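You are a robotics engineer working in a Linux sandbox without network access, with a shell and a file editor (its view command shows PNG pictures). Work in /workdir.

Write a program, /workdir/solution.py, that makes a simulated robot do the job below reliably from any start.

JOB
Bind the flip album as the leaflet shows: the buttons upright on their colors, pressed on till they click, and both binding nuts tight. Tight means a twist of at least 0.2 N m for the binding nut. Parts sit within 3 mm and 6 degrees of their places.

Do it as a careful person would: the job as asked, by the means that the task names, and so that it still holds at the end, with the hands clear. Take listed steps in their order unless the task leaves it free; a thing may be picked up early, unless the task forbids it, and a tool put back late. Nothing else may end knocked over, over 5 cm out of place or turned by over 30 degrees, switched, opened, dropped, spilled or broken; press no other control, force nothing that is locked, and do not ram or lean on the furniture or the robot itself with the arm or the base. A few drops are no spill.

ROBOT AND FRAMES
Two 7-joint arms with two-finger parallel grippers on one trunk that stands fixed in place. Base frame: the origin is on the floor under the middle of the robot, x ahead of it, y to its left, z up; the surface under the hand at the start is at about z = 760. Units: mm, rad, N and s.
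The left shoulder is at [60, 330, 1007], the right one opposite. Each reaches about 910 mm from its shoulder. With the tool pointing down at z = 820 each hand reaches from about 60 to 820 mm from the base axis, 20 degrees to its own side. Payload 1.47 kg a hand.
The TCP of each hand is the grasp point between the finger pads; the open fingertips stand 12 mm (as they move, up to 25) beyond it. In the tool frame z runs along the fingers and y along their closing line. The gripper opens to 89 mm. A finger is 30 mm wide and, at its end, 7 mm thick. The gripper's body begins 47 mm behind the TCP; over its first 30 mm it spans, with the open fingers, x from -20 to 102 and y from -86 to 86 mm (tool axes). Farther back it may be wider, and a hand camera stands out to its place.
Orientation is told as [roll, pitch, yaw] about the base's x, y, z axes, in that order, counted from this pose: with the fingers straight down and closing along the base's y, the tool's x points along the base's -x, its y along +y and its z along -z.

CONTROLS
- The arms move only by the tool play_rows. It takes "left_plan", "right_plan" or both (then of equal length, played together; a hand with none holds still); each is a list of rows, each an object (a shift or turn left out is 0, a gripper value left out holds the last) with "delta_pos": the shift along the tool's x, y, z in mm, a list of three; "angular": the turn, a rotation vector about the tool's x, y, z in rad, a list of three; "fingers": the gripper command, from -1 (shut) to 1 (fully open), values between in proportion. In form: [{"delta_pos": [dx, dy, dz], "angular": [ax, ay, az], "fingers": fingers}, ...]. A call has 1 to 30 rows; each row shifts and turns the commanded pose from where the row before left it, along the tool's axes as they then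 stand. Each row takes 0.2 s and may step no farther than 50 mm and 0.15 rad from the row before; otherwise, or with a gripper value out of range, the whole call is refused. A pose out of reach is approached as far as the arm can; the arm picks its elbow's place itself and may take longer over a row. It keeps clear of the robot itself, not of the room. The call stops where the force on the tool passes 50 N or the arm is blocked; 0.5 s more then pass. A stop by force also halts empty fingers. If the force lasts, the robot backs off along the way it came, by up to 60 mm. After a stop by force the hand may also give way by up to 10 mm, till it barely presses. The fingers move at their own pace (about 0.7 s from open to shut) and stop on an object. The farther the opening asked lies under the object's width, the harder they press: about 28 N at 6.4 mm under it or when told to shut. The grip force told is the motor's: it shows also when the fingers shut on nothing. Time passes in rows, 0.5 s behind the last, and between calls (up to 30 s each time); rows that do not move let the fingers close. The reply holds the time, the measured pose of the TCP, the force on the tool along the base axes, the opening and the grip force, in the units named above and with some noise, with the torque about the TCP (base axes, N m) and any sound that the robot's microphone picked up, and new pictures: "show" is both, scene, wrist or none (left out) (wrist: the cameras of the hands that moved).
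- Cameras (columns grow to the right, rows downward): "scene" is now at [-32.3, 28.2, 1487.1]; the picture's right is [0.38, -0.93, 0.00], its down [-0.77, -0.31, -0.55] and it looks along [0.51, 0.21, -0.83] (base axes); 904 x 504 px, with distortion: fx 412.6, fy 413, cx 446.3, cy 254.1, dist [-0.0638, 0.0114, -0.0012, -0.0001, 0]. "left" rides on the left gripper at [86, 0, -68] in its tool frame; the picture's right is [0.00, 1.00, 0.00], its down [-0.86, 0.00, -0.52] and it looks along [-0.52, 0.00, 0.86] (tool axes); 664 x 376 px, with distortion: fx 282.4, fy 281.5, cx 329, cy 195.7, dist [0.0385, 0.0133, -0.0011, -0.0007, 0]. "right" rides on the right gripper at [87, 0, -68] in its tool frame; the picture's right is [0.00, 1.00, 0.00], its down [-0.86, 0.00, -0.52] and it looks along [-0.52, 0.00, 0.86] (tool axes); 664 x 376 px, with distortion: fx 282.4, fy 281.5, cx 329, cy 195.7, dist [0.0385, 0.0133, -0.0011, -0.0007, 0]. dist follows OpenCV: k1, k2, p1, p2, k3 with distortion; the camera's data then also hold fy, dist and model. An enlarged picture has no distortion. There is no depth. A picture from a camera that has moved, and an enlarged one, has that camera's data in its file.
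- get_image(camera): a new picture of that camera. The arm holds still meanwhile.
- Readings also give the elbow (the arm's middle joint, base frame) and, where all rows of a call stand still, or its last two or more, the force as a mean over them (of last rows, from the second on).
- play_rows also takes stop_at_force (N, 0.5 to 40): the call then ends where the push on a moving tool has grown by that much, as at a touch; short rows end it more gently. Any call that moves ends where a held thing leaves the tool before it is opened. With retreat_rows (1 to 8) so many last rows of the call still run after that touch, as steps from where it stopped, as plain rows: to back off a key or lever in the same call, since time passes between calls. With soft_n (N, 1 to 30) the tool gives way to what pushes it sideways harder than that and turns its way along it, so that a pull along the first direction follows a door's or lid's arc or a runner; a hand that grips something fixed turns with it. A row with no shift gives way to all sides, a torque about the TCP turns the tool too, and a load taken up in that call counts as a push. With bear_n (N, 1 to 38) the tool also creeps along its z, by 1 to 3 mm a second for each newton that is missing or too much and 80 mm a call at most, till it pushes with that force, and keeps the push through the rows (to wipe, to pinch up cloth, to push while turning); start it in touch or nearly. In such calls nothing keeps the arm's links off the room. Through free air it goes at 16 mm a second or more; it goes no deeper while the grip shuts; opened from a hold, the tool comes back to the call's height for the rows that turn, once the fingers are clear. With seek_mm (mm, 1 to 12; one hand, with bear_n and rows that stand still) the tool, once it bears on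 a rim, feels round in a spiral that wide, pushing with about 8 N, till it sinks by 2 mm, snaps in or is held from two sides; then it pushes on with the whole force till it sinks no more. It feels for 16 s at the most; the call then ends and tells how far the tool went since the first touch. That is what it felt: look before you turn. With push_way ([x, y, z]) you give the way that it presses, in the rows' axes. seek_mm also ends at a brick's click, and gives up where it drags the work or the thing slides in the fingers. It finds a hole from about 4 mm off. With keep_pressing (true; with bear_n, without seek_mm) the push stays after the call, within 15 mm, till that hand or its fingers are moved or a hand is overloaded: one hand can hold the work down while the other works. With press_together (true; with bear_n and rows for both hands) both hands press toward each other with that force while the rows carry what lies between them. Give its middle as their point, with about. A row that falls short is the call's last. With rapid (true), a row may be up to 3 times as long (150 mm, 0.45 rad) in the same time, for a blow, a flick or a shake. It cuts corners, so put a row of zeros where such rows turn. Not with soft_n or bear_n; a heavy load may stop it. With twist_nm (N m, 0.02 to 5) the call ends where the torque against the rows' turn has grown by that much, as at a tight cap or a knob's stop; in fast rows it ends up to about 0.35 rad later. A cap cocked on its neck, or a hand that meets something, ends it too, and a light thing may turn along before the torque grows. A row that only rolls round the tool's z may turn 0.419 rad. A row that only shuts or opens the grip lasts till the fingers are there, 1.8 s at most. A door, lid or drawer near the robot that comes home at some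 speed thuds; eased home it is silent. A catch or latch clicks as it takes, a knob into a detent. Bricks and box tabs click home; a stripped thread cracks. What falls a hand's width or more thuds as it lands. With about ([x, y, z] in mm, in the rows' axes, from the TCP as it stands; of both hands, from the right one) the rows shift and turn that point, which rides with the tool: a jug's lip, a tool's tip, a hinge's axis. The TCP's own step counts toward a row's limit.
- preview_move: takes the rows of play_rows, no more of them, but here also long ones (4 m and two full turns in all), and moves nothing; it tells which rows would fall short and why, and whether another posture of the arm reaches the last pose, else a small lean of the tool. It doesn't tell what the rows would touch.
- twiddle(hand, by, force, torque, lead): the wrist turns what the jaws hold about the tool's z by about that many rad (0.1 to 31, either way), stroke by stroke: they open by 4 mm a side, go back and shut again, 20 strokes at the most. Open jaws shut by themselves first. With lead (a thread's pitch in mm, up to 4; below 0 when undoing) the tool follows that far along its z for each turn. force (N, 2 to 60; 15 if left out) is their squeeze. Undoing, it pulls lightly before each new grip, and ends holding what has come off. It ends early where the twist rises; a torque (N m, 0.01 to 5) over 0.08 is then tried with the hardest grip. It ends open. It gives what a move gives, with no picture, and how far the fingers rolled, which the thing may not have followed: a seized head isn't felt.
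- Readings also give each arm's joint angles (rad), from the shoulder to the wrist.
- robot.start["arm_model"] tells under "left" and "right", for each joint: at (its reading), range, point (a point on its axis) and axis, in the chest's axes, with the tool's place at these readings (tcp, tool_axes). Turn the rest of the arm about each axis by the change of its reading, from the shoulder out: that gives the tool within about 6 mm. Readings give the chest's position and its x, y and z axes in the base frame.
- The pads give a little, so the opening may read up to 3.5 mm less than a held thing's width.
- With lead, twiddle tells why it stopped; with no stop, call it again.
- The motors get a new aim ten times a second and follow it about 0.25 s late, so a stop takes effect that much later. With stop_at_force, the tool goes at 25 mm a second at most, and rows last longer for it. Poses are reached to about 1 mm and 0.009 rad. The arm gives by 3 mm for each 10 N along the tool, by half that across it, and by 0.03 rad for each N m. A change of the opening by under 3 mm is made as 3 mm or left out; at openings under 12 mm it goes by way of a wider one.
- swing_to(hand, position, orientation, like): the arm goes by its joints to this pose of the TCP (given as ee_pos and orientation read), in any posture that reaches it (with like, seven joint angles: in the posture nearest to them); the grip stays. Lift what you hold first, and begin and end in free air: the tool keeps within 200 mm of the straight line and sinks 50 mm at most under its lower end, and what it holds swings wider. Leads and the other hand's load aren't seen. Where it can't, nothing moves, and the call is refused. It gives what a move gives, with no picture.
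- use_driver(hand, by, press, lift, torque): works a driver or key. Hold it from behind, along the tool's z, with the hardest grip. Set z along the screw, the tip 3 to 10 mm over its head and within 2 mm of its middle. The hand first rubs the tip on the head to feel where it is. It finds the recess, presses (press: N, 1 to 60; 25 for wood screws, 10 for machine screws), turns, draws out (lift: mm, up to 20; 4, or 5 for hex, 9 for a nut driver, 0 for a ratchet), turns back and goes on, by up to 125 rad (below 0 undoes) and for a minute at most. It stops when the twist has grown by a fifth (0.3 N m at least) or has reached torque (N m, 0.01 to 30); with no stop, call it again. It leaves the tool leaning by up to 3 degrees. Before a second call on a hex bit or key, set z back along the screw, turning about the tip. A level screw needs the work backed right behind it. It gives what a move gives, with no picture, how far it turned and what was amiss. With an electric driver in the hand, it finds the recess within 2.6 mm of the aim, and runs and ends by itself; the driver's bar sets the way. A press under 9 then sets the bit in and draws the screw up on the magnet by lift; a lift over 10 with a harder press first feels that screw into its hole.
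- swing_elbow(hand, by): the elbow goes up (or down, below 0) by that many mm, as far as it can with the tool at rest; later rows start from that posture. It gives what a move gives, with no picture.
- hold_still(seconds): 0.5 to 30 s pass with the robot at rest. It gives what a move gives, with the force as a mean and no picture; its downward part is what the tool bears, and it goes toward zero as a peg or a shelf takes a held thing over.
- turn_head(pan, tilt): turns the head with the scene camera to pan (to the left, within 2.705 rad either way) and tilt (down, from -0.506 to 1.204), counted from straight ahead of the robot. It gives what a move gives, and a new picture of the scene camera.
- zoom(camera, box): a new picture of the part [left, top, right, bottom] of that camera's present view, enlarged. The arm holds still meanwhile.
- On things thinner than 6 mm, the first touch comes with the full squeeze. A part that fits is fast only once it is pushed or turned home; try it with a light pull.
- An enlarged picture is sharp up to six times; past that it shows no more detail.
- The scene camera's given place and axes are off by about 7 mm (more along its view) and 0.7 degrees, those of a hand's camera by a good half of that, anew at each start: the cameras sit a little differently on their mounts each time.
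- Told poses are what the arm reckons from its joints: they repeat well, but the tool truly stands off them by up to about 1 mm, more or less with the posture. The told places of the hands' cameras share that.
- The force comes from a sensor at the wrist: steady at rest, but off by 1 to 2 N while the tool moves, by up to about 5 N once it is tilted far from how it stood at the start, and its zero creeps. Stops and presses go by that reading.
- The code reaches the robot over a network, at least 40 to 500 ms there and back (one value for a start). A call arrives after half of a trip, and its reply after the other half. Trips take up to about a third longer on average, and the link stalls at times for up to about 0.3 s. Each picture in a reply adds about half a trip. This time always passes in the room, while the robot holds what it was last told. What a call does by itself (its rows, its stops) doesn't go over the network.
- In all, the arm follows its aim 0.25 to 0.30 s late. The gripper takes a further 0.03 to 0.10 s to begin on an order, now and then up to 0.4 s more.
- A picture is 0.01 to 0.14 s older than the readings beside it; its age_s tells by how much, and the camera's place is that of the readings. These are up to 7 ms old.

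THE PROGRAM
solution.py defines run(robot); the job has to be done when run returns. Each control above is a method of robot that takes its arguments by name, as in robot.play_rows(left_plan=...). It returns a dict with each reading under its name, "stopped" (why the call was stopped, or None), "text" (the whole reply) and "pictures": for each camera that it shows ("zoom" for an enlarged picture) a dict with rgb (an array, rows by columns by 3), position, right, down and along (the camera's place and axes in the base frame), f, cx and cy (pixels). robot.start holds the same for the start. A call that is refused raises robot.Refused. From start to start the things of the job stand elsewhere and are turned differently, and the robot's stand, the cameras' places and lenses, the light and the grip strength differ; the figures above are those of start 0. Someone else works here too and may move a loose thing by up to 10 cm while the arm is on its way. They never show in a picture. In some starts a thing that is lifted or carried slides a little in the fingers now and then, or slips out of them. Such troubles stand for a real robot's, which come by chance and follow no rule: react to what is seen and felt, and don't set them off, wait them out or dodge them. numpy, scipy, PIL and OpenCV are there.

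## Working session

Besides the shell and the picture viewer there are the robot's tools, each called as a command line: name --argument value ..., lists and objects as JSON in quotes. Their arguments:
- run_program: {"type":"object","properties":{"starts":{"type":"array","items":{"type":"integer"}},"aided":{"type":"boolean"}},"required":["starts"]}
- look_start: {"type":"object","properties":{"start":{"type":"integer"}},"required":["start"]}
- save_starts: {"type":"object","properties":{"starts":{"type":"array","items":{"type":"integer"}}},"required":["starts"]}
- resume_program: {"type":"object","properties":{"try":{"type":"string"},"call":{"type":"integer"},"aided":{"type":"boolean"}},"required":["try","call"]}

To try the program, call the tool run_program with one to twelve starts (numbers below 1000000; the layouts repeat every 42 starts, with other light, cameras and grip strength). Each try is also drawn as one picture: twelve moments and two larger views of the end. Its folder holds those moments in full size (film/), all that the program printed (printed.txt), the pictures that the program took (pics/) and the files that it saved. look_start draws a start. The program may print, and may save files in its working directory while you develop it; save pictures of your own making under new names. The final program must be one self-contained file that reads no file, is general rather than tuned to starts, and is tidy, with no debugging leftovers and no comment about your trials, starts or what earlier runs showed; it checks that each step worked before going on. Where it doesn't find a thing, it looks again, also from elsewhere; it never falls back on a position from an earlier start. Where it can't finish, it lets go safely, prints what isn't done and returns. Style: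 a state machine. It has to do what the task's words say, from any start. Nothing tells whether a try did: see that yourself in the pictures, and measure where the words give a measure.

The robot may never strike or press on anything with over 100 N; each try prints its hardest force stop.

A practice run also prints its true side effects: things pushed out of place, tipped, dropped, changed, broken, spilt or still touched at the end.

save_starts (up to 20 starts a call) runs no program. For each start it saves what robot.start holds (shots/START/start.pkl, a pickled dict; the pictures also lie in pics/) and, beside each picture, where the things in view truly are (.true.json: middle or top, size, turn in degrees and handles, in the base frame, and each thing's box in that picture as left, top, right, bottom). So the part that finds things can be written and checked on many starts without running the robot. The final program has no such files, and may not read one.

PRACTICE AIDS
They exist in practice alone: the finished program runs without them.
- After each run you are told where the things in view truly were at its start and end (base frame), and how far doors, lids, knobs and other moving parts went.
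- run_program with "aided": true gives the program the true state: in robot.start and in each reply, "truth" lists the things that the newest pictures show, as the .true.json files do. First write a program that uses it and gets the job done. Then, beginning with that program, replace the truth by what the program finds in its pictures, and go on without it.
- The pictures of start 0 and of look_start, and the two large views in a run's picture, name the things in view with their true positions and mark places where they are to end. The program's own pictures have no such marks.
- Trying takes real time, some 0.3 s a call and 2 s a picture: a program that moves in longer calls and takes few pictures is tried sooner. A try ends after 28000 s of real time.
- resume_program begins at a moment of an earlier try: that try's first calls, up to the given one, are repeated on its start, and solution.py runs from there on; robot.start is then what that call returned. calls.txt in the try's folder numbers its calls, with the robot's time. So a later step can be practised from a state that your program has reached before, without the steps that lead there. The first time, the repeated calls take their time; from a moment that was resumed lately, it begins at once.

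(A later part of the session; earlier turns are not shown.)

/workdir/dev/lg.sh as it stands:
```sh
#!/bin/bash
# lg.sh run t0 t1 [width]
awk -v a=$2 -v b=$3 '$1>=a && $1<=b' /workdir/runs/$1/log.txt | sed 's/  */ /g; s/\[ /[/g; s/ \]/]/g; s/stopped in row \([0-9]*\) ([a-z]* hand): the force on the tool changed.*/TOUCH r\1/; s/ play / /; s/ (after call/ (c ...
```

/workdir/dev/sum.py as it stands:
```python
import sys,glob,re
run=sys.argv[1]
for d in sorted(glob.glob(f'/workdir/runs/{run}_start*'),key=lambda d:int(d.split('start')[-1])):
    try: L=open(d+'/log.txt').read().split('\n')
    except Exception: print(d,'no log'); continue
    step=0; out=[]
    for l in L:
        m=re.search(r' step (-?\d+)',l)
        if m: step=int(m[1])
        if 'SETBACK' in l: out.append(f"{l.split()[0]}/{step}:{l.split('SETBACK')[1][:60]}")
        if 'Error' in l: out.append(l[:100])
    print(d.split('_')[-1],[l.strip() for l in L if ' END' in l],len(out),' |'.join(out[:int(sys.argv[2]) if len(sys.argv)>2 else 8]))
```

run_program --starts '[182,190,191,192,193,194,195,196,197,210,211,212]' --aided true

```text
start 182: the program ran to its end; ended at 1380 s after 602 calls; force stops 0; side effects: none; picture: runs/067_start182/film.png
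truly, at the start (base frame, mm): spacer strip middle [487.0, -190.0, 778.0], turned -90.0 degrees; green album page middle [523.0, 295.0, 779.0], turned -90.0 degrees; spacer strip middle [531.0, -190.0, 778.0], turned -90.0 degrees; cream album page middle [627.0, 450.0, 779.0], turned -90.0 degrees; spacer strip middle [575.0, -190.0, 778.0], turned -90.0 degrees; purple album page middle [523.0, -35.0, 779.0], turned -90.0 degrees; spacer strip middle [619.0, -190.0, 778.0], turned -90.0 degrees; orange album page middle [523.0, 450.0, 779.0], turned -90.0 degrees; spacer strip middle [663.0, -190.0, 778.0], turned -90.0 degrees; album front cover middle [627.0, 295.0, 778.0], turned -90.0 degrees; washer middle [495.0, 160.0, 776.0], turned -90.0 degrees; washer middle [495.0, 100.0, 776.0], turned -90.0 degrees; pumpkin button middle [702.0, -168.0, 765.0], turned 161.0 degrees; ghost button middle [671.0, 193.0, 771.0], turned 5.0 degrees; cat button middle [453.0, -22.0, 768.0], turned -159.0 degrees; bat button middle [684.0, 72.0, 771.0], turned -112.0 degrees
truly, at the end (base frame, mm): spacer strip middle [595.0, 130.0, 816.0], turned -91.0 degrees; green album page middle [575.0, 131.0, 791.0], turned -90.0 degrees; spacer strip middle [595.0, 130.0, 800.0], turned -90.0 degrees; cream album page middle [575.0, 130.0, 799.0], turned -90.0 degrees; spacer strip middle [595.0, 130.0, 784.0], turned 90.0 degrees; purple album page middle [575.0, 131.0, 807.0], turned -90.0 degrees; spacer strip middle [595.0, 130.0, 792.0], turned 90.0 degrees; orange album page middle [575.0, 130.0, 815.0], turned -91.0 degrees; spacer strip middle [595.0, 130.0, 808.0], turned 89.0 degrees; album front cover middle [575.0, 130.0, 822.0], turned -91.0 degrees; washer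 middle [596.0, 170.0, 823.0], turned -2.0 degrees; washer middle [595.0, 90.0, 823.0], turned 30.0 degrees; pumpkin button middle [563.0, 172.0, 827.0], turned -91.0 degrees; ghost button middle [563.0, 144.0, 827.0], turned -91.0 degrees; cat button middle [562.0, 116.0, 827.0], turned -91.0 degrees; bat button middle [562.0, 88.0, 827.0], turned -91.0 degrees
The album is bound.

start 190: the program ran to its end; ended at 1227 s after 528 calls; force stops 0; side effects: none; picture: runs/067_start190/film.png
truly, at the start (base frame, mm): spacer strip middle [387.0, -140.0, 778.0], turned -90.0 degrees; green album page middle [423.0, 345.0, 779.0], turned -90.0 degrees; spacer strip middle [431.0, -140.0, 778.0], turned -90.0 degrees; cream album page middle [527.0, 500.0, 779.0], turned -90.0 degrees; spacer strip middle [475.0, -140.0, 778.0], turned -90.0 degrees; purple album page middle [423.0, 15.0, 779.0], turned -90.0 degrees; spacer strip middle [519.0, -140.0, 778.0], turned -90.0 degrees; orange album page middle [423.0, 500.0, 779.0], turned -90.0 degrees; spacer strip middle [563.0, -140.0, 778.0], turned -90.0 degrees; album front cover middle [527.0, 345.0, 778.0], turned -90.0 degrees; washer middle [395.0, 210.0, 776.0], turned -90.0 degrees; washer middle [395.0, 150.0, 776.0], turned -90.0 degrees; pumpkin button middle [352.0, 58.0, 768.0], turned -62.0 degrees; ghost button middle [402.0, 248.0, 771.0], turned -57.0 degrees; cat button middle [427.0, -236.0, 768.0], turned 77.0 degrees; bat button middle [598.0, 396.0, 768.0], turned 37.0 degrees
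truly, at the end (base frame, mm): spacer strip middle [495.0, 180.0, 816.0], turned -91.0 degrees; green album page middle [476.0, 181.0, 791.0], turned -91.0 degrees; spacer strip middle [495.0, 180.0, 800.0], turned -91.0 degrees; cream album page middle [475.0, 181.0, 799.0], turned -91.0 degrees; spacer strip middle [496.0, 181.0, 784.0], turned -91.0 degrees; purple album page middle [475.0, 181.0, 807.0], turned -91.0 degrees; spacer strip middle [496.0, 180.0, 792.0], turned -91.0 degrees; orange album page middle [475.0, 181.0, 815.0], turned -91.0 degrees; spacer strip middle [495.0, 181.0, 808.0], turned -91.0 degrees; album front cover middle [475.0, 181.0, 822.0], turned -91.0 degrees; washer middle [495.0, 220.0, 823.0], turned -40.0 degrees; washer middle [495.0, 140.0, 823.0], turned 52.0 degrees; pumpkin button middle [463.0, 223.0, 827.0], turned -91.0 degrees; ghost button middle [463.0, 195.0, 827.0], turned -91.0 degrees; cat button middle [462.0, 167.0, 827.0], turned -89.0 degrees; bat button middle [462.0, 139.0, 827.0], turned -90.0 degrees
The album is bound.

start 191: the program ran to its end; ended at 1290 s after 570 calls; force stops 0; side effects: none; picture: runs/067_start191/film.png
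truly, at the start (base frame, mm): spacer strip middle [437.0, -140.0, 778.0], turned -90.0 degrees; green album page middle [473.0, 345.0, 779.0], turned -90.0 degrees; spacer strip middle [481.0, -140.0, 778.0], turned -90.0 degrees; cream album page middle [577.0, 500.0, 779.0], turned -90.0 degrees; spacer strip middle [525.0, -140.0, 778.0], turned -90.0 degrees; purple album page middle [473.0, 15.0, 779.0], turned -90.0 degrees; spacer strip middle [569.0, -140.0, 778.0], turned -90.0 degrees; orange album page middle [473.0, 500.0, 779.0], turned -90.0 degrees; spacer strip middle [613.0, -140.0, 778.0], turned -90.0 degrees; album front cover middle [577.0, 345.0, 778.0], turned -90.0 degrees; washer middle [445.0, 210.0, 776.0], turned -90.0 degrees; washer middle [445.0, 150.0, 776.0], turned -90.0 degrees; pumpkin button middle [485.0, 158.0, 771.0], turned -177.0 degrees; ghost button middle [492.0, -241.0, 765.0], turned -157.0 degrees; cat button middle [645.0, 63.0, 769.0], turned 94.0 degrees; bat button middle [591.0, -31.0, 771.0], turned -120.0 degrees
truly, at the end (base frame, mm): spacer strip middle [545.0, 179.0, 816.0], turned -91.0 degrees; green album page middle [525.0, 179.0, 791.0], turned -91.0 degrees; spacer strip middle [545.0, 179.0, 800.0], turned -91.0 degrees; cream album page middle [525.0, 179.0, 799.0], turned -91.0 degrees; spacer strip middle [545.0, 179.0, 784.0], turned -90.0 degrees; purple album page middle [525.0, 179.0, 807.0], turned -91.0 degrees; spacer strip middle [545.0, 179.0, 792.0], turned -91.0 degrees; orange album page middle [525.0, 179.0, 815.0], turned -91.0 degrees; spacer strip middle [545.0, 179.0, 808.0], turned -91.0 degrees; album front cover middle [525.0, 179.0, 822.0], turned -90.0 degrees;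 washer middle [545.0, 219.0, 823.0], turned 49.0 degrees; washer middle [545.0, 139.0, 823.0], turned 15.0 degrees; pumpkin button middle [513.0, 221.0, 827.0], turned -90.0 degrees; ghost button middle [512.0, 193.0, 827.0], turned -89.0 degrees; cat button middle [512.0, 165.0, 827.0], turned -91.0 degrees; bat button middle [512.0, 137.0, 827.0], turned -91.0 degrees
The album is bound.

start 192: the program ran to its end; ended at 1362 s after 574 calls; force stops 0; side effects: none; picture: runs/067_start192/film.png
truly, at the start (base frame, mm): spacer strip middle [537.0, -240.0, 778.0], turned -90.0 degrees; green album page middle [573.0, 245.0, 779.0], turned -90.0 degrees; spacer strip middle [581.0, -240.0, 778.0], turned -90.0 degrees; cream album page middle [677.0, 400.0, 779.0], turned -90.0 degrees; spacer strip middle [625.0, -240.0, 778.0], turned -90.0 degrees; purple album page middle [573.0, -85.0, 779.0], turned -90.0 degrees; spacer strip middle [669.0, -240.0, 778.0], turned -90.0 degrees; orange album page middle [573.0, 400.0, 779.0], turned -90.0 degrees; spacer strip middle [713.0, -240.0, 778.0], turned -90.0 degrees; album front cover middle [677.0, 245.0, 778.0], turned -90.0 degrees; washer middle [545.0, 110.0, 776.0], turned -90.0 degrees; washer middle [545.0, 50.0, 776.0], turned -90.0 degrees; pumpkin button middle [512.0, -83.0, 771.0], turned 177.0 degrees; ghost button middle [759.0, -152.0, 765.0], turned 102.0 degrees; cat button middle [710.0, 40.0, 771.0], turned 162.0 degrees; bat button middle [734.0, -39.0, 771.0], turned 164.0 degrees
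truly, at the end (base frame, mm): spacer strip middle [645.0, 81.0, 816.0], turned 90.0 degrees; green album page middle [625.0, 81.0, 791.0], turned -91.0 degrees; spacer strip middle [645.0, 80.0, 800.0], turned 90.0 degrees; cream album page middle [625.0, 81.0, 799.0], turned -90.0 degrees; spacer strip middle [645.0, 80.0, 784.0], turned 90.0 degrees; purple album page middle [625.0, 81.0, 807.0], turned -90.0 degrees; spacer strip middle [645.0, 80.0, 792.0], turned 90.0 degrees; orange album page middle [625.0, 81.0, 815.0], turned -90.0 degrees; spacer strip middle [645.0, 80.0, 808.0], turned 90.0 degrees; album front cover middle [625.0, 81.0, 822.0], turned -90.0 degrees; washer middle [645.0, 120.0, 823.0], turned -4.0 degrees; washer middle [644.0, 41.0, 823.0], turned 11.0 degrees; pumpkin button middle [612.0, 123.0, 827.0], turned -90.0 degrees; ghost button middle [612.0, 95.0, 827.0], turned -90.0 degrees; cat button middle [612.0, 67.0, 827.0], turned -90.0 degrees; bat button middle [612.0, 39.0, 827.0], turned -90.0 degrees
The album is bound.

start 193: the program ran to its end; ended at 1222 s after 552 calls; force stops 0; side effects: none; picture: runs/067_start193/film.png
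truly, at the start (base frame, mm): spacer strip middle [487.0, -90.0, 778.0], turned -90.0 degrees; green album page middle [523.0, 395.0, 779.0], turned -90.0 degrees; spacer strip middle [531.0, -90.0, 778.0], turned -90.0 degrees; cream album page middle [627.0, 550.0, 779.0], turned -90.0 degrees; spacer strip middle [575.0, -90.0, 778.0], turned -90.0 degrees; purple album page middle [523.0, 65.0, 779.0], turned -90.0 degrees; spacer strip middle [619.0, -90.0, 778.0], turned -90.0 degrees; orange album page middle [523.0, 550.0, 779.0], turned -90.0 degrees; spacer strip middle [663.0, -90.0, 778.0], turned -90.0 degrees; album front cover middle [627.0, 395.0, 778.0], turned -90.0 degrees; washer middle [495.0, 260.0, 776.0], turned -90.0 degrees; washer middle [495.0, 200.0, 776.0], turned -90.0 degrees; pumpkin button middle [604.0, 33.0, 771.0], turned -154.0 degrees; ghost button middle [465.0, 39.0, 771.0], turned -159.0 degrees; cat button middle [701.0, 264.0, 768.0], turned 134.0 degrees; bat button middle [479.0, 160.0, 771.0], turned -30.0 degrees
truly, at the end (base frame, mm): spacer strip middle [596.0, 230.0, 808.0], turned -90.0 degrees; green album page middle [575.0, 230.0, 791.0], turned -90.0 degrees; spacer strip middle [596.0, 230.0, 800.0], turned -90.0 degrees; cream album page middle [576.0, 229.0, 799.0], turned -90.0 degrees; spacer strip middle [595.0, 229.0, 784.0], turned -90.0 degrees; purple album page middle [576.0, 230.0, 807.0], turned -90.0 degrees; spacer strip middle [595.0, 229.0, 792.0], turned -90.0 degrees; orange album page middle [576.0, 230.0, 815.0], turned -90.0 degrees; spacer strip middle [596.0, 229.0, 816.0], turned 90.0 degrees; album front cover middle [576.0, 229.0, 822.0], turned -90.0 degrees; washer middle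 [596.0, 269.0, 823.0], turned -51.0 degrees; washer middle [595.0, 189.0, 823.0], turned -40.0 degrees; pumpkin button middle [563.0, 271.0, 827.0], turned -90.0 degrees; ghost button middle [563.0, 243.0, 827.0], turned -90.0 degrees; cat button middle [563.0, 215.0, 827.0], turned -90.0 degrees; bat button middle [562.0, 187.0, 826.0], turned -91.0 degrees
The album is bound.

start 194: the program ran to its end; ended at 1332 s after 585 calls; force stops 0; side effects: none; picture: runs/067_start194/film.png
truly, at the start (base frame, mm): spacer strip middle [487.0, -190.0, 778.0], turned -90.0 degrees; green album page middle [523.0, 295.0, 779.0], turned -90.0 degrees; spacer strip middle [531.0, -190.0, 778.0], turned -90.0 degrees; cream album page middle [627.0, 450.0, 779.0], turned -90.0 degrees; spacer strip middle [575.0, -190.0, 778.0], turned -90.0 degrees; purple album page middle [523.0, -35.0, 779.0], turned -90.0 degrees; spacer strip middle [619.0, -190.0, 778.0], turned -90.0 degrees; orange album page middle [523.0, 450.0, 779.0], turned -90.0 degrees; spacer strip middle [663.0, -190.0, 778.0], turned -90.0 degrees; album front cover middle [627.0, 295.0, 778.0], turned -90.0 degrees; washer middle [495.0, 160.0, 776.0], turned -90.0 degrees; washer middle [495.0, 100.0, 776.0], turned -90.0 degrees; pumpkin button middle [456.0, 200.0, 770.0], turned -113.0 degrees; ghost button middle [683.0, -62.0, 771.0], turned -164.0 degrees; cat button middle [453.0, -236.0, 768.0], turned -116.0 degrees; bat button middle [454.0, 104.0, 769.0], turned 110.0 degrees
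truly, at the end (base frame, mm): spacer strip middle [596.0, 129.0, 816.0], turned -90.0 degrees; green album page middle [575.0, 129.0, 791.0], turned -91.0 degrees; spacer strip middle [596.0, 129.0, 800.0], turned -90.0 degrees; cream album page middle [575.0, 130.0, 799.0], turned -91.0 degrees; spacer strip middle [595.0, 130.0, 784.0], turned 89.0 degrees; purple album page middle [576.0, 130.0, 807.0], turned -90.0 degrees; spacer strip middle [595.0, 129.0, 792.0], turned 89.0 degrees; orange album page middle [576.0, 130.0, 815.0], turned -90.0 degrees; spacer strip middle [596.0, 130.0, 808.0], turned 90.0 degrees; album front cover middle [576.0, 130.0, 822.0], turned -90.0 degrees; washer middle [596.0, 170.0, 823.0], turned -99.0 degrees; washer middle [595.0, 89.0, 823.0], turned -109.0 degrees; pumpkin button middle [563.0, 172.0, 827.0], turned -90.0 degrees; ghost button middle [563.0, 144.0, 827.0], turned -90.0 degrees; cat button middle [562.0, 116.0, 827.0], turned -90.0 degrees; bat button middle [562.0, 88.0, 827.0], turned -91.0 degrees
The album is bound.

start 195: the program ran to its end; ended at 1331 s after 581 calls; force stops 0; side effects: none; picture: runs/067_start195/film.png
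truly, at the start (base frame, mm): spacer strip middle [487.0, -90.0, 778.0], turned -90.0 degrees; green album page middle [523.0, 395.0, 779.0], turned -90.0 degrees; spacer strip middle [531.0, -90.0, 778.0], turned -90.0 degrees; cream album page middle [627.0, 550.0, 779.0], turned -90.0 degrees; spacer strip middle [575.0, -90.0, 778.0], turned -90.0 degrees; purple album page middle [523.0, 65.0, 779.0], turned -90.0 degrees; spacer strip middle [619.0, -90.0, 778.0], turned -90.0 degrees; orange album page middle [523.0, 550.0, 779.0], turned -90.0 degrees; spacer strip middle [663.0, -90.0, 778.0], turned -90.0 degrees; album front cover middle [627.0, 395.0, 778.0], turned -90.0 degrees; washer middle [495.0, 260.0, 776.0], turned -90.0 degrees; washer middle [495.0, 200.0, 776.0], turned -90.0 degrees; pumpkin button middle [453.0, 140.0, 769.0], turned -58.0 degrees; ghost button middle [707.0, 102.0, 765.0], turned -57.0 degrees; cat button middle [637.0, 294.0, 771.0], turned 101.0 degrees; bat button middle [530.0, 203.0, 771.0], turned 161.0 degrees
truly, at the end (base frame, mm): spacer strip middle [595.0, 230.0, 808.0], turned -90.0 degrees; green album page middle [575.0, 229.0, 791.0], turned -91.0 degrees; spacer strip middle [595.0, 229.0, 800.0], turned -90.0 degrees; cream album page middle [575.0, 230.0, 799.0], turned -90.0 degrees; spacer strip middle [596.0, 230.0, 784.0], turned -90.0 degrees; purple album page middle [575.0, 230.0, 807.0], turned -90.0 degrees; spacer strip middle [595.0, 230.0, 792.0], turned -91.0 degrees; orange album page middle [575.0, 229.0, 815.0], turned -90.0 degrees; spacer strip middle [595.0, 229.0, 816.0], turned -90.0 degrees; album front cover middle [576.0, 229.0, 822.0], turned -90.0 degrees; washer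 middle [596.0, 269.0, 823.0], turned 61.0 degrees; washer middle [595.0, 190.0, 823.0], turned 51.0 degrees; pumpkin button middle [563.0, 271.0, 827.0], turned -90.0 degrees; ghost button middle [563.0, 243.0, 827.0], turned -90.0 degrees; cat button middle [562.0, 215.0, 827.0], turned -91.0 degrees; bat button middle [562.0, 187.0, 827.0], turned -91.0 degrees
The album is bound.

start 196: the program ran to its end; ended at 2084 s after 777 calls; force stops 0; side effects: none; picture: runs/067_start196/film.png
truly, at the start (base frame, mm): spacer strip middle [487.0, -140.0, 778.0], turned -90.0 degrees; green album page middle [523.0, 345.0, 779.0], turned -90.0 degrees; spacer strip middle [531.0, -140.0, 778.0], turned -90.0 degrees; cream album page middle [627.0, 500.0, 779.0], turned -90.0 degrees; spacer strip middle [575.0, -140.0, 778.0], turned -90.0 degrees; purple album page middle [523.0, 15.0, 779.0], turned -90.0 degrees; spacer strip middle [619.0, -140.0, 778.0], turned -90.0 degrees; orange album page middle [523.0, 500.0, 779.0], turned -90.0 degrees; spacer strip middle [663.0, -140.0, 778.0], turned -90.0 degrees; album front cover middle [627.0, 345.0, 778.0], turned -90.0 degrees; washer middle [495.0, 210.0, 776.0], turned -90.0 degrees; washer middle [495.0, 150.0, 776.0], turned -90.0 degrees; pumpkin button middle [457.0, -7.0, 770.0], turned 29.0 degrees; ghost button middle [673.0, 30.0, 771.0], turned -22.0 degrees; cat button middle [471.0, -231.0, 769.0], turned -117.0 degrees; bat button middle [698.0, 118.0, 768.0], turned 145.0 degrees
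truly, at the end (base frame, mm): spacer strip middle [595.0, 180.0, 808.0], turned -90.0 degrees; green album page middle [575.0, 179.0, 791.0], turned -90.0 degrees; spacer strip middle [595.0, 179.0, 800.0], turned -90.0 degrees; cream album page middle [575.0, 179.0, 799.0], turned -90.0 degrees; spacer strip middle [595.0, 180.0, 784.0], turned -91.0 degrees; purple album page middle [574.0, 180.0, 807.0], turned -90.0 degrees; spacer strip middle [595.0, 180.0, 792.0], turned 90.0 degrees; orange album page middle [574.0, 180.0, 815.0], turned -90.0 degrees; spacer strip middle [594.0, 180.0, 816.0], turned -90.0 degrees; album front cover middle [574.0, 180.0, 822.0], turned -90.0 degrees; washer middle [595.0, 220.0, 823.0], turned -53.0 degrees; washer middle [594.0, 140.0, 823.0], turned 29.0 degrees; pumpkin button middle [561.0, 222.0, 827.0], turned -89.0 degrees; ghost button middle [561.0, 194.0, 827.0], turned -90.0 degrees; cat button middle [561.0, 166.0, 827.0], turned -90.0 degrees; bat button middle [561.0, 138.0, 827.0], turned -91.0 degrees
The album is bound.

start 197: the program ran to its end; ended at 1406 s after 608 calls; force stops 0; side effects: none; picture: runs/067_start197/film.png
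truly, at the start (base frame, mm): spacer strip middle [487.0, -240.0, 778.0], turned -90.0 degrees; green album page middle [523.0, 245.0, 779.0], turned -90.0 degrees; spacer strip middle [531.0, -240.0, 778.0], turned -90.0 degrees; cream album page middle [627.0, 400.0, 779.0], turned -90.0 degrees; spacer strip middle [575.0, -240.0, 778.0], turned -90.0 degrees; purple album page middle [523.0, -85.0, 779.0], turned -90.0 degrees; spacer strip middle [619.0, -240.0, 778.0], turned -90.0 degrees; orange album page middle [523.0, 400.0, 779.0], turned -90.0 degrees; spacer strip middle [663.0, -240.0, 778.0], turned -90.0 degrees; album front cover middle [627.0, 245.0, 778.0], turned -90.0 degrees; washer middle [495.0, 110.0, 776.0], turned -90.0 degrees; washer middle [495.0, 50.0, 776.0], turned -90.0 degrees; pumpkin button middle [702.0, 177.0, 765.0], turned -39.0 degrees; ghost button middle [697.0, 225.0, 768.0], turned 149.0 degrees; cat button middle [591.0, -6.0, 771.0], turned 135.0 degrees; bat button middle [642.0, -144.0, 771.0], turned 7.0 degrees
truly, at the end (base frame, mm): spacer strip middle [595.0, 79.0, 816.0], turned -90.0 degrees; green album page middle [575.0, 80.0, 791.0], turned -91.0 degrees; spacer strip middle [595.0, 80.0, 800.0], turned -90.0 degrees; cream album page middle [575.0, 80.0, 799.0], turned -90.0 degrees; spacer strip middle [595.0, 80.0, 784.0], turned -91.0 degrees; purple album page middle [575.0, 80.0, 807.0], turned -90.0 degrees; spacer strip middle [595.0, 80.0, 792.0], turned -90.0 degrees; orange album page middle [575.0, 80.0, 815.0], turned -90.0 degrees; spacer strip middle [595.0, 80.0, 808.0], turned -90.0 degrees; album front cover middle [575.0, 80.0, 822.0], turned -91.0 degrees; washer middle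 [595.0, 120.0, 823.0], turned -37.0 degrees; washer middle [594.0, 40.0, 823.0], turned 13.0 degrees; pumpkin button middle [563.0, 122.0, 827.0], turned -91.0 degrees; ghost button middle [562.0, 94.0, 827.0], turned -91.0 degrees; cat button middle [562.0, 66.0, 827.0], turned -91.0 degrees; bat button middle [562.0, 38.0, 827.0], turned -91.0 degrees
The album is bound.

start 210: the program ran to its end; ended at 1199 s after 512 calls; force stops 0; side effects: none; picture: runs/067_start210/film.png
truly, at the start (base frame, mm): spacer strip middle [387.0, -140.0, 778.0], turned -90.0 degrees; green album page middle [423.0, 345.0, 779.0], turned -90.0 degrees; spacer strip middle [431.0, -140.0, 778.0], turned -90.0 degrees; cream album page middle [527.0, 500.0, 779.0], turned -90.0 degrees; spacer strip middle [475.0, -140.0, 778.0], turned -90.0 degrees; purple album page middle [423.0, 15.0, 779.0], turned -90.0 degrees; spacer strip middle [519.0, -140.0, 778.0], turned -90.0 degrees; orange album page middle [423.0, 500.0, 779.0], turned -90.0 degrees; spacer strip middle [563.0, -140.0, 778.0], turned -90.0 degrees; album front cover middle [527.0, 345.0, 778.0], turned -90.0 degrees; washer middle [395.0, 210.0, 776.0], turned -90.0 degrees; washer middle [395.0, 150.0, 776.0], turned -90.0 degrees; pumpkin button middle [354.0, 18.0, 769.0], turned -111.0 degrees; ghost button middle [606.0, 75.0, 765.0], turned 5.0 degrees; cat button middle [552.0, -6.0, 771.0], turned 70.0 degrees; bat button middle [584.0, 306.0, 771.0], turned 86.0 degrees
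truly, at the end (base frame, mm): spacer strip middle [495.0, 180.0, 816.0], turned -90.0 degrees; green album page middle [475.0, 179.0, 791.0], turned -90.0 degrees; spacer strip middle [495.0, 179.0, 800.0], turned -90.0 degrees; cream album page middle [475.0, 179.0, 799.0], turned -90.0 degrees; spacer strip middle [495.0, 180.0, 784.0], turned -90.0 degrees; purple album page middle [475.0, 179.0, 807.0], turned -90.0 degrees; spacer strip middle [495.0, 180.0, 792.0], turned -90.0 degrees; orange album page middle [475.0, 179.0, 815.0], turned -90.0 degrees; spacer strip middle [495.0, 179.0, 808.0], turned -90.0 degrees; album front cover middle [475.0, 180.0, 822.0], turned -90.0 degrees; washer middle [495.0, 219.0, 823.0], turned 59.0 degrees; washer middle [495.0, 139.0, 823.0], turned 65.0 degrees; pumpkin button middle [462.0, 222.0, 827.0], turned -91.0 degrees; ghost button middle [462.0, 194.0, 827.0], turned -89.0 degrees; cat button middle [462.0, 166.0, 827.0], turned -90.0 degrees; bat button middle [462.0, 138.0, 827.0], turned -90.0 degrees
The album is bound.

start 211: the program ran to its end; ended at 1413 s after 577 calls; force stops 0; side effects: none; picture: runs/067_start211/film.png
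truly, at the start (base frame, mm): spacer strip middle [387.0, -140.0, 778.0], turned -90.0 degrees; green album page middle [423.0, 345.0, 779.0], turned -90.0 degrees; spacer strip middle [431.0, -140.0, 778.0], turned -90.0 degrees; cream album page middle [527.0, 500.0, 779.0], turned -90.0 degrees; spacer strip middle [475.0, -140.0, 778.0], turned -90.0 degrees; purple album page middle [423.0, 15.0, 779.0], turned -90.0 degrees; spacer strip middle [519.0, -140.0, 778.0], turned -90.0 degrees; orange album page middle [423.0, 500.0, 779.0], turned -90.0 degrees; spacer strip middle [563.0, -140.0, 778.0], turned -90.0 degrees; album front cover middle [527.0, 345.0, 778.0], turned -90.0 degrees; washer middle [395.0, 210.0, 776.0], turned -90.0 degrees; washer middle [395.0, 150.0, 776.0], turned -90.0 degrees; pumpkin button middle [508.0, 73.0, 771.0], turned 131.0 degrees; ghost button middle [582.0, -20.0, 771.0], turned 95.0 degrees; cat button middle [601.0, 102.0, 768.0], turned 57.0 degrees; bat button middle [593.0, 43.0, 770.0], turned -15.0 degrees
truly, at the end (base frame, mm): spacer strip middle [495.0, 179.0, 816.0], turned -90.0 degrees; green album page middle [475.0, 179.0, 791.0], turned -90.0 degrees; spacer strip middle [495.0, 179.0, 800.0], turned -90.0 degrees; cream album page middle [475.0, 180.0, 799.0], turned -90.0 degrees; spacer strip middle [495.0, 180.0, 784.0], turned -90.0 degrees; purple album page middle [475.0, 180.0, 807.0], turned -90.0 degrees; spacer strip middle [495.0, 179.0, 792.0], turned -90.0 degrees; orange album page middle [475.0, 179.0, 815.0], turned -90.0 degrees; spacer strip middle [495.0, 180.0, 808.0], turned -90.0 degrees; album front cover middle [475.0, 180.0, 822.0], turned -90.0 degrees; washer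 middle [495.0, 219.0, 823.0], turned 51.0 degrees; washer middle [495.0, 140.0, 823.0], turned 51.0 degrees; pumpkin button middle [462.0, 222.0, 827.0], turned -90.0 degrees; ghost button middle [462.0, 194.0, 827.0], turned -90.0 degrees; cat button middle [462.0, 166.0, 827.0], turned -90.0 degrees; bat button middle [461.0, 138.0, 827.0], turned -90.0 degrees
The album is bound.

start 212: the program ran to its end; ended at 896 s after 294 calls; force stops 0; side effects: none; picture: runs/067_start212/film.png
truly, at the start (base frame, mm): spacer strip middle [387.0, -240.0, 778.0], turned -90.0 degrees; green album page middle [423.0, 245.0, 779.0], turned -90.0 degrees; spacer strip middle [431.0, -240.0, 778.0], turned -90.0 degrees; cream album page middle [527.0, 400.0, 779.0], turned -90.0 degrees; spacer strip middle [475.0, -240.0, 778.0], turned -90.0 degrees; purple album page middle [423.0, -85.0, 779.0], turned -90.0 degrees; spacer strip middle [519.0, -240.0, 778.0], turned -90.0 degrees; orange album page middle [423.0, 400.0, 779.0], turned -90.0 degrees; spacer strip middle [563.0, -240.0, 778.0], turned -90.0 degrees; album front cover middle [527.0, 245.0, 778.0], turned -90.0 degrees; washer middle [395.0, 110.0, 776.0], turned -90.0 degrees; washer middle [395.0, 50.0, 776.0], turned -90.0 degrees; pumpkin button middle [609.0, -39.0, 765.0], turned -71.0 degrees; ghost button middle [355.0, 55.0, 769.0], turned 27.0 degrees; cat button middle [517.0, -64.0, 771.0], turned 171.0 degrees; bat button middle [595.0, 204.0, 769.0], turned 8.0 degrees
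truly, at the end (base frame, mm): spacer strip middle [387.0, -240.0, 778.0], turned -90.0 degrees; green album page middle [473.0, 84.0, 813.0], turned -90.0 degrees; spacer strip middle [431.0, -240.0, 778.0], turned -90.0 degrees; cream album page middle [527.0, 400.0, 779.0], turned -90.0 degrees; spacer strip middle [496.0, 80.0, 784.0], turned -90.0 degrees; purple album page middle [423.0, -85.0, 779.0], turned -90.0 degrees; spacer strip middle [519.0, -240.0, 778.0], turned -90.0 degrees; orange album page middle [423.0, 400.0, 779.0], turned -90.0 degrees; spacer strip middle [563.0, -240.0, 778.0], turned -90.0 degrees; album front cover middle [527.0, 245.0, 778.0], turned -90.0 degrees; washer middle [395.0, 110.0, 776.0], turned -90.0 degrees; washer middle [395.0, 50.0, 776.0], turned -90.0 degrees; pumpkin button middle [609.0, -39.0, 765.0], turned -71.0 degrees; ghost button middle [355.0, 55.0, 769.0], turned 27.0 degrees; cat button middle [517.0, -64.0, 771.0], turned 171.0 degrees; bat button middle [595.0, 204.0, 769.0], turned 8.0 degrees
Not done: green page, spacer, cream page, spacer, purple page, spacer, orange page, spacer, front cover, pumpkin button, ghost button, cat button, bat button, washer, washer, nut, nut
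```

```bash
cd /workdir; python dev/sum.py 067 8 2>&1 | cut -c1-420; dev/lg.sh 067_start212 60 330 210 | grep -v " c[0-9]* [lr] [0-9] [^TF]*$" | awk '/step 1/{f=1} f' | cut -c1-200 | head -70
```

```text
start182 ['1380.2 END 18'] 3 633.5/11: the button has slid in the fingers |1069.7/17: the nut slipped out of the fingers |1128.3/17: the nut slipped out of the fingers
start190 ['1227.1 END 18'] 0 
start191 ['1290.1 END 18'] 2 139.8/2: the spacer slipped out of the fingers |219.6/3: the cream page slipped out of the fingers
start192 ['1362.3 END 18'] 0 
start193 ['1221.4 END 18'] 0 
start194 ['1331.7 END 18'] 2 413.9/7: the orange page slipped out of the fingers |441.2/7: the orange page slipped out of the fingers
start195 ['1330.5 END 18'] 3 369.6/7: the fingers met something over the orange page |708.1/12: the fingers did not get hold of the cat button |717.1/12: the cat button is not where it was seen
start196 ['2083.6 END 18'] 10 203.0/3: the cream page slipped out of the fingers |593.7/9: the front cover slipped out of the fingers |907.1/13: the bat button slipped out of the fingers |961.3/13: the bat button is not where it was seen |1012.2/13: the bat button is not where it was seen |1073.6/13: the bat button is not where it was seen |1156.8/13: the bat button is not where it was seen |1209.6/13: the bat button
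start197 ['1405.4 END 18'] 2 641.9/11: the ghost button slipped out of the fingers |961.9/16: the nut slipped out of the fingers
start210 ['1198.4 END 18'] 1 182.9/3: the cream page slipped out of the fingers
start211 ['1413.1 END 18'] 1 1130.3/17: the nut slipped out of the fingers
start212 ['895.3 END 1'] 9 126.3/1: the green page slipped out of the fingers |297.8/1: the green page is nowhere to be seen |429.8/1: the green page is nowhere to be seen |572.1/1: the right arm fell short |643.1/1: the green page is nowhere to be seen |705.8/1: the right arm fell short |766.0/1: the green page is nowhere to be seen |818.7/1: the green page is nowhere to be seen
 99.0 CHOOSE step 1 (c 42)
 99.0 plan green page left BIND gap 12 w 58.0 G [0. 0. 15.89] yaw 90.0 lean [0. 0.] tool [424.08 244.87 792.69] yaw 90.0 lean [0. 0.] goal [474.59 80.47 788.41] yaw -0.1 lean [0. 0.] cpu 0.1
 99.0 LOOK step 1 (c 42)
 102.8 c43 l 10 [424.5 265. 892.2] [0. 0. 1.57] F [0.1 0. 0.1] w 70.0 0.0 
 102.8 measure#10 green page 0.85 shift [-1.17 0.11 -0.27] tilt 1 [422.92 244.98 776.53] yaw -0.0 lean [-0.2 0.7] | err [-0.05 -0.01 -0.37] true yaw -90.0 tilt 0
 102.8 CHOOSE step 1 (c 44)
 102.8 plan green page left BIND gap 12 w 58.0 G [0. 0. 15.89] yaw 90.0 lean [0. 0.] tool [422.93 244.9 792.69] yaw 90.0 lean [0. 0.] goal [474.59 80.47 788.41] yaw -0.1 lean [0. 0.] cpu 0.0
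 102.8 PICK step 1 (c 44)
 105.8 c45 l 5 [422.8 244.7 822.5] [0. 0. 1.57] F [-0.2 0.2 0.2] w 70.0 0.0 
 108.4 c46 l 8 3.0 [423. 244.6 814.2] [0. 0. 1.57] F [0. 0. 0.1] w 70.0 0.0 
 111.2 c47 l 9 3.0 [423.3 244.7 804.5] [0. 0. 1.56] F [-0.2 0. 0.1] w 70.0 0.0 
 113.8 c48 l 8 3.0 [422.8 244.4 791.5] [0. 0. 1.56] F [-0.1 0.2 0.] w 70.0 0.0 
 115.2 c49 l 1 [423. 244.3 792.6] [0. 0. 1.56] F [-0.9 0.1 3.4] w 58.0 21.7 
 116.7 c50 l 3 [423.3 244.9 804.2] [0. 0. 1.56] F [-0.1 0. -0.1] w 58.0 21.9 
 116.7 CARRY step 1 (c 50)
 119.5 c51 l 8 [426.4 107.7 861.5] [0. 0. 1.57] F [-0.1 0. 0.] w 58.0 21.4 
 119.5 ALIGN step 1 (c 51)
 119.5 measure#11 green page 0.94 shift [0.05 -0.23 -0.12] turn [-0.19 -0.05 -0.1] [426.42 108.13 845.36] yaw 0.4 lean [-0.2 -0.1] | err [-0.59 0.14 -0.54] true yaw -90.0 tilt 0
 119.5 mark#12 0.94 shift [-0.53 -0.34 0.]
 119.5 mark#13 0.85 shift [-0.66 -0.8 0.]
 119.5 album shift [-0.2 -0.31 -0.54] [474.4 80.16 780.07] yaw 0.0 lean [0. 0.]
 119.5 INSERT step 1 (c 56)
 126.3 c57 l 5 [474.4 79.9 861.8] [0. 0. 1.57] F [-0.1 0.3 0.6] w 49.3 0.1 stopped in row 5 (left hand): the held thing left the tool; the commanded pose is now the measured one
 126.3 !! SETBACK the green page slipped out of the fingers
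 126.3 RECOVER step 1 (c 57)
 126.3 SEARCH step 1 (c 57)
 132.3 c58 l 25 [473.9 60.8 956.1] [0.01 -0. -1.57] F [0.2 0.1 0.] w 70.0 0.0 q [0.4 0.1 0.2 2. -0. 1.1 2.2] 
 132.3 sightings#14 0 of 2 missing ['green page']
 132.3 fallen#16 green page 0.67 shift [-3.2 -0.37 -43.36] [470.63 79.93 802.21] yaw -2.7 lean [6.9 -34.6] | err [-3.56 -4.31 -9.08] true yaw -90.0 tilt 54
 158.3 c60 l 30 [489. 81.3 939.4] [0. 0. 0.74] F [-0.2 0.1 0.] w 70.0 0.0 q [0.2 0.1 0.4 2. -0.1 1. -1.8] 
 160.3 c61 l 5 [490.7 83.5 936.1] [0. 0. 0.19] F [-0.1 0.2 0.2] w 70.0 0.0 
 160.3 measure#17 green page 0.54 shift [3.92 4.35 3.03] tilt 8 [474.95 84.43 805.4] yaw -0.9 lean [-3.3 -7.3] | err [1.68 0.55 -5.52] true yaw -90.0 tilt 54
 168.6 c63 l 30 [473.6 63.8 936.2] [0. 0. -2.12] F [0. 0.1 0.3] w 70.0 0.0 q [0.4 0.1 0.2 2. -0. 1. 1.6] 
 170.5 c64 l 5 [471. 59.9 936.2] [0. 0. -1.57] F [0.1 0. 0.2] w 70.0 0.1 
 170.5 measure#18 green page 0.56 shift [0.15 -0.7 -0.09] tilt 36 [470.77 79.24 802.11] yaw -3.1 lean [6.2 -35.4] | err [-3.45 -4.97 -9.19] true yaw -90.0 tilt 54
 178.7 c66 l 30 [488.3 76.8 936.2] [0. 0. 0.69] F [0. 0. 0.2] w 70.0 0.2 q [0.2 0.1 0.4 2. -0.1 1. -1.9] 
 180.9 c67 l 6 [491.1 80.2 936.5] [0. 0. 0.] F [-0.1 0.1 0.2] w 70.0 0.0 
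 180.9 measure#19 green page 0.48 shift [3.91 0.03 3.65] tilt 8 [474.94 80.1 806.02] yaw -0.7 lean [-2.7 -7.3] | err [1.67 -3.8 -4.9] true yaw -90.0 tilt 54
 185.9 c69 l 14 [474.2 101. 955.7] [-0. 0. 1.57] F [0.1 -0.2 0.1] w 70.0 0.0 q [0.2 0. 0.4 2. -0. 1.1 -1.1] 
 185.9 sightings#20 0 of 2 missing ['green page']
 185.9 fallen#22 green page 0.60 shift [-0.79 3.42 -40.92] [474.06 83.77 804.65] yaw 0.9 lean [3.1 34.7] | err [2.26 -0.34 -6.62] true yaw -90.0 tilt 54
 208.5 c71 l 13 [453.1 85.6 935.8] [-0. -0. 3.05] F [0. 0. 0.3] w 70.0 0.1 q [0.2 0. 0.4 2.1 -0. 1. 0.5] 
 208.5 measure#23 green page 0.45 shift [6.57 -3.86 -9.15] tilt 44 [480.74 79.92 795.41] yaw -0.5 lean [2.1 43.8] | err [9.19 -4.15 -16.07] true yaw -90.0 tilt 54
 213.5 c73 l 13 [473.9 104.3 935.6] [-0. -0. 1.57] F [0. 0. 0.1] w 70.0 0.0 q [0.2 0. 0.4 2.1 -0. 1. -1.1] 
 213.5 measure#24 green page 0.58 shift [0.63 -4.04 -4.33] tilt 33 [474.67 79.78 800.34] yaw -0.8 lean [0.2 33.1] | err [2.82 -4.23 -10.9] true yaw -90.0 tilt 54
 218.6 c75 l 14 [453.6 83.7 936.] [0. -0. 3.14] F [0.1 0.4 0.1] w 70.0 0.0 q [0.2 0. 0.4 2.1 -0. 1. 0.6] 
 218.6 measure#25 green page 0.46 shift [6.9 -2.31 -9.33] tilt 43 [481.06 81.51 795.24] yaw -0.5 lean [-0.3 43.1] | err [9.5 -2.48 -16.23] true yaw -90.0 tilt 54
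 254.7 c77 l 22 [328.8 540. 1058.9] [0. -0. -1.92] F [0.2 0. 0.3] w 70.0 0.1 q [-0.4 -0.5 -0.2 2.2 -0.1 1.4 0.6] 
 256.2 c78 swin l 0 [329.9 540.3 1060.2] [0. -0. -1.92] F [0.2 0.2 0.3] w 70.0 0.1 
 256.2 sightings#28 0 of 2 missing ['green page']
 270.7 c84 l 30 [433.6 -160.2 971.1] [0.12 -0.11 -1.86] F [0.3 0.2 -0.2] w 70.0 0.1 q [0.4 0.4 0.6 1.6 -0.3 1. 2.4] 
 272.9 c85 l 6 [450. -280.7 952.7] [0.15 -0.13 -1.85] F [0.2 0. 0.1] w 70.0 0.1 
 272.9 sightings#32 0 of 2 missing ['green page']
 276.9 c87 l 7 [474.8 -180.1 955.9] [0. 0. -1.57] F [0.1 0.1 0.1] w 70.0 0.0 
 276.9 sightings#34 0 of 2 missing ['green page']
 280.9 c89 l 7 [474.8 -60.5 955.8] [0. 0. -1.57] F [0. 0.1 0.1] w 70.0 0.1 
 280.9 sightings#36 0 of 2 missing ['green page']
 284.8 c91 l 7 [474.5 59.8 956.] [0. 0. -1.57] F [0.1 0.1 0.2] w 70.0 0.0 
 284.8 sightings#38 0 of 2 missing ['green page']
 289.6 c93 l 7 [474.6 180.1 955.5] [0. -0.01 -1.56] F [-0.3 0. 0.3] w 70.0 0.1 
 289.6 sightings#40 0 of 2 missing ['green page']
 293.8 c95 l 7 [475.2 299.5 955.3] [0. -0.01 -1.57] F [0. 0.1 0.1] w 70.0 0.0 
 293.8 sightings#42 0 of 2 missing ['green page']
 297.8 c97 l 7 [476.4 419.6 955.3] [-0. 0. -1.57] F [-0.2 -0.1 0.2] w 70.0 0.0 
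 297.8 sightings#44 0 of 2 missing ['green page']
 297.8 !! SETBACK the green page is nowhere to be seen
 297.8 RECOVER step 1 (c 98)
 302.4 c99 l 11 [330.3 539.5 1060.] [-0. 0. -1.12] F [0. -0.1 0.2] w 70.0 0.1 q [-0.5 -0.5 -0.1 2.2 -0.1 1.4 1.4] 
 304.1 c100 swin l 0 [330.1 539.7 1059.9] [0. 0. -1.12] F [0. 0. 0.2] w 70.0 0.1 
 308.9 c101 r 19 [444.4 -170.4 896.2] [0. 0. 2.37] F [0.2 0. 0.2] w 88.8 0.1 q [-0.1 -0.1 0.5 2.3 0.1 0.9 1.1] 
```

```bash
cd /workdir; ls; ls src; wc -l src/*; ls runs | tail -15; cat build.sh
```

```text
build.sh
dev
pics
runs
shots
solution.py
src
start0
00_head.py
10_geometry.py
15_outline.py
20_view.py
30_parts.py
35_bench.py
40_survey.py
50_hand.py
60_plan.py
70_job.py
    76 src/00_head.py
    66 src/10_geometry.py
    93 src/15_outline.py
   182 src/20_view.py
   250 src/30_parts.py
   123 src/35_bench.py
   309 src/40_survey.py
   339 src/50_hand.py
   193 src/60_plan.py
   565 src/70_job.py
  2196 total
066_start187
066_start188
066_start189
067_start182
067_start190
067_start191
067_start192
067_start193
067_start194
067_start195
067_start196
067_start197
067_start210
067_start211
067_start212
#!/bin/bash
cd /workdir
cat src/[0-9]*.py > solution.py
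[ "$1" = final ] || cat dev/wrap.py >> solution.py
python -c "import ast;ast.parse(open('solution.py').read())"
```

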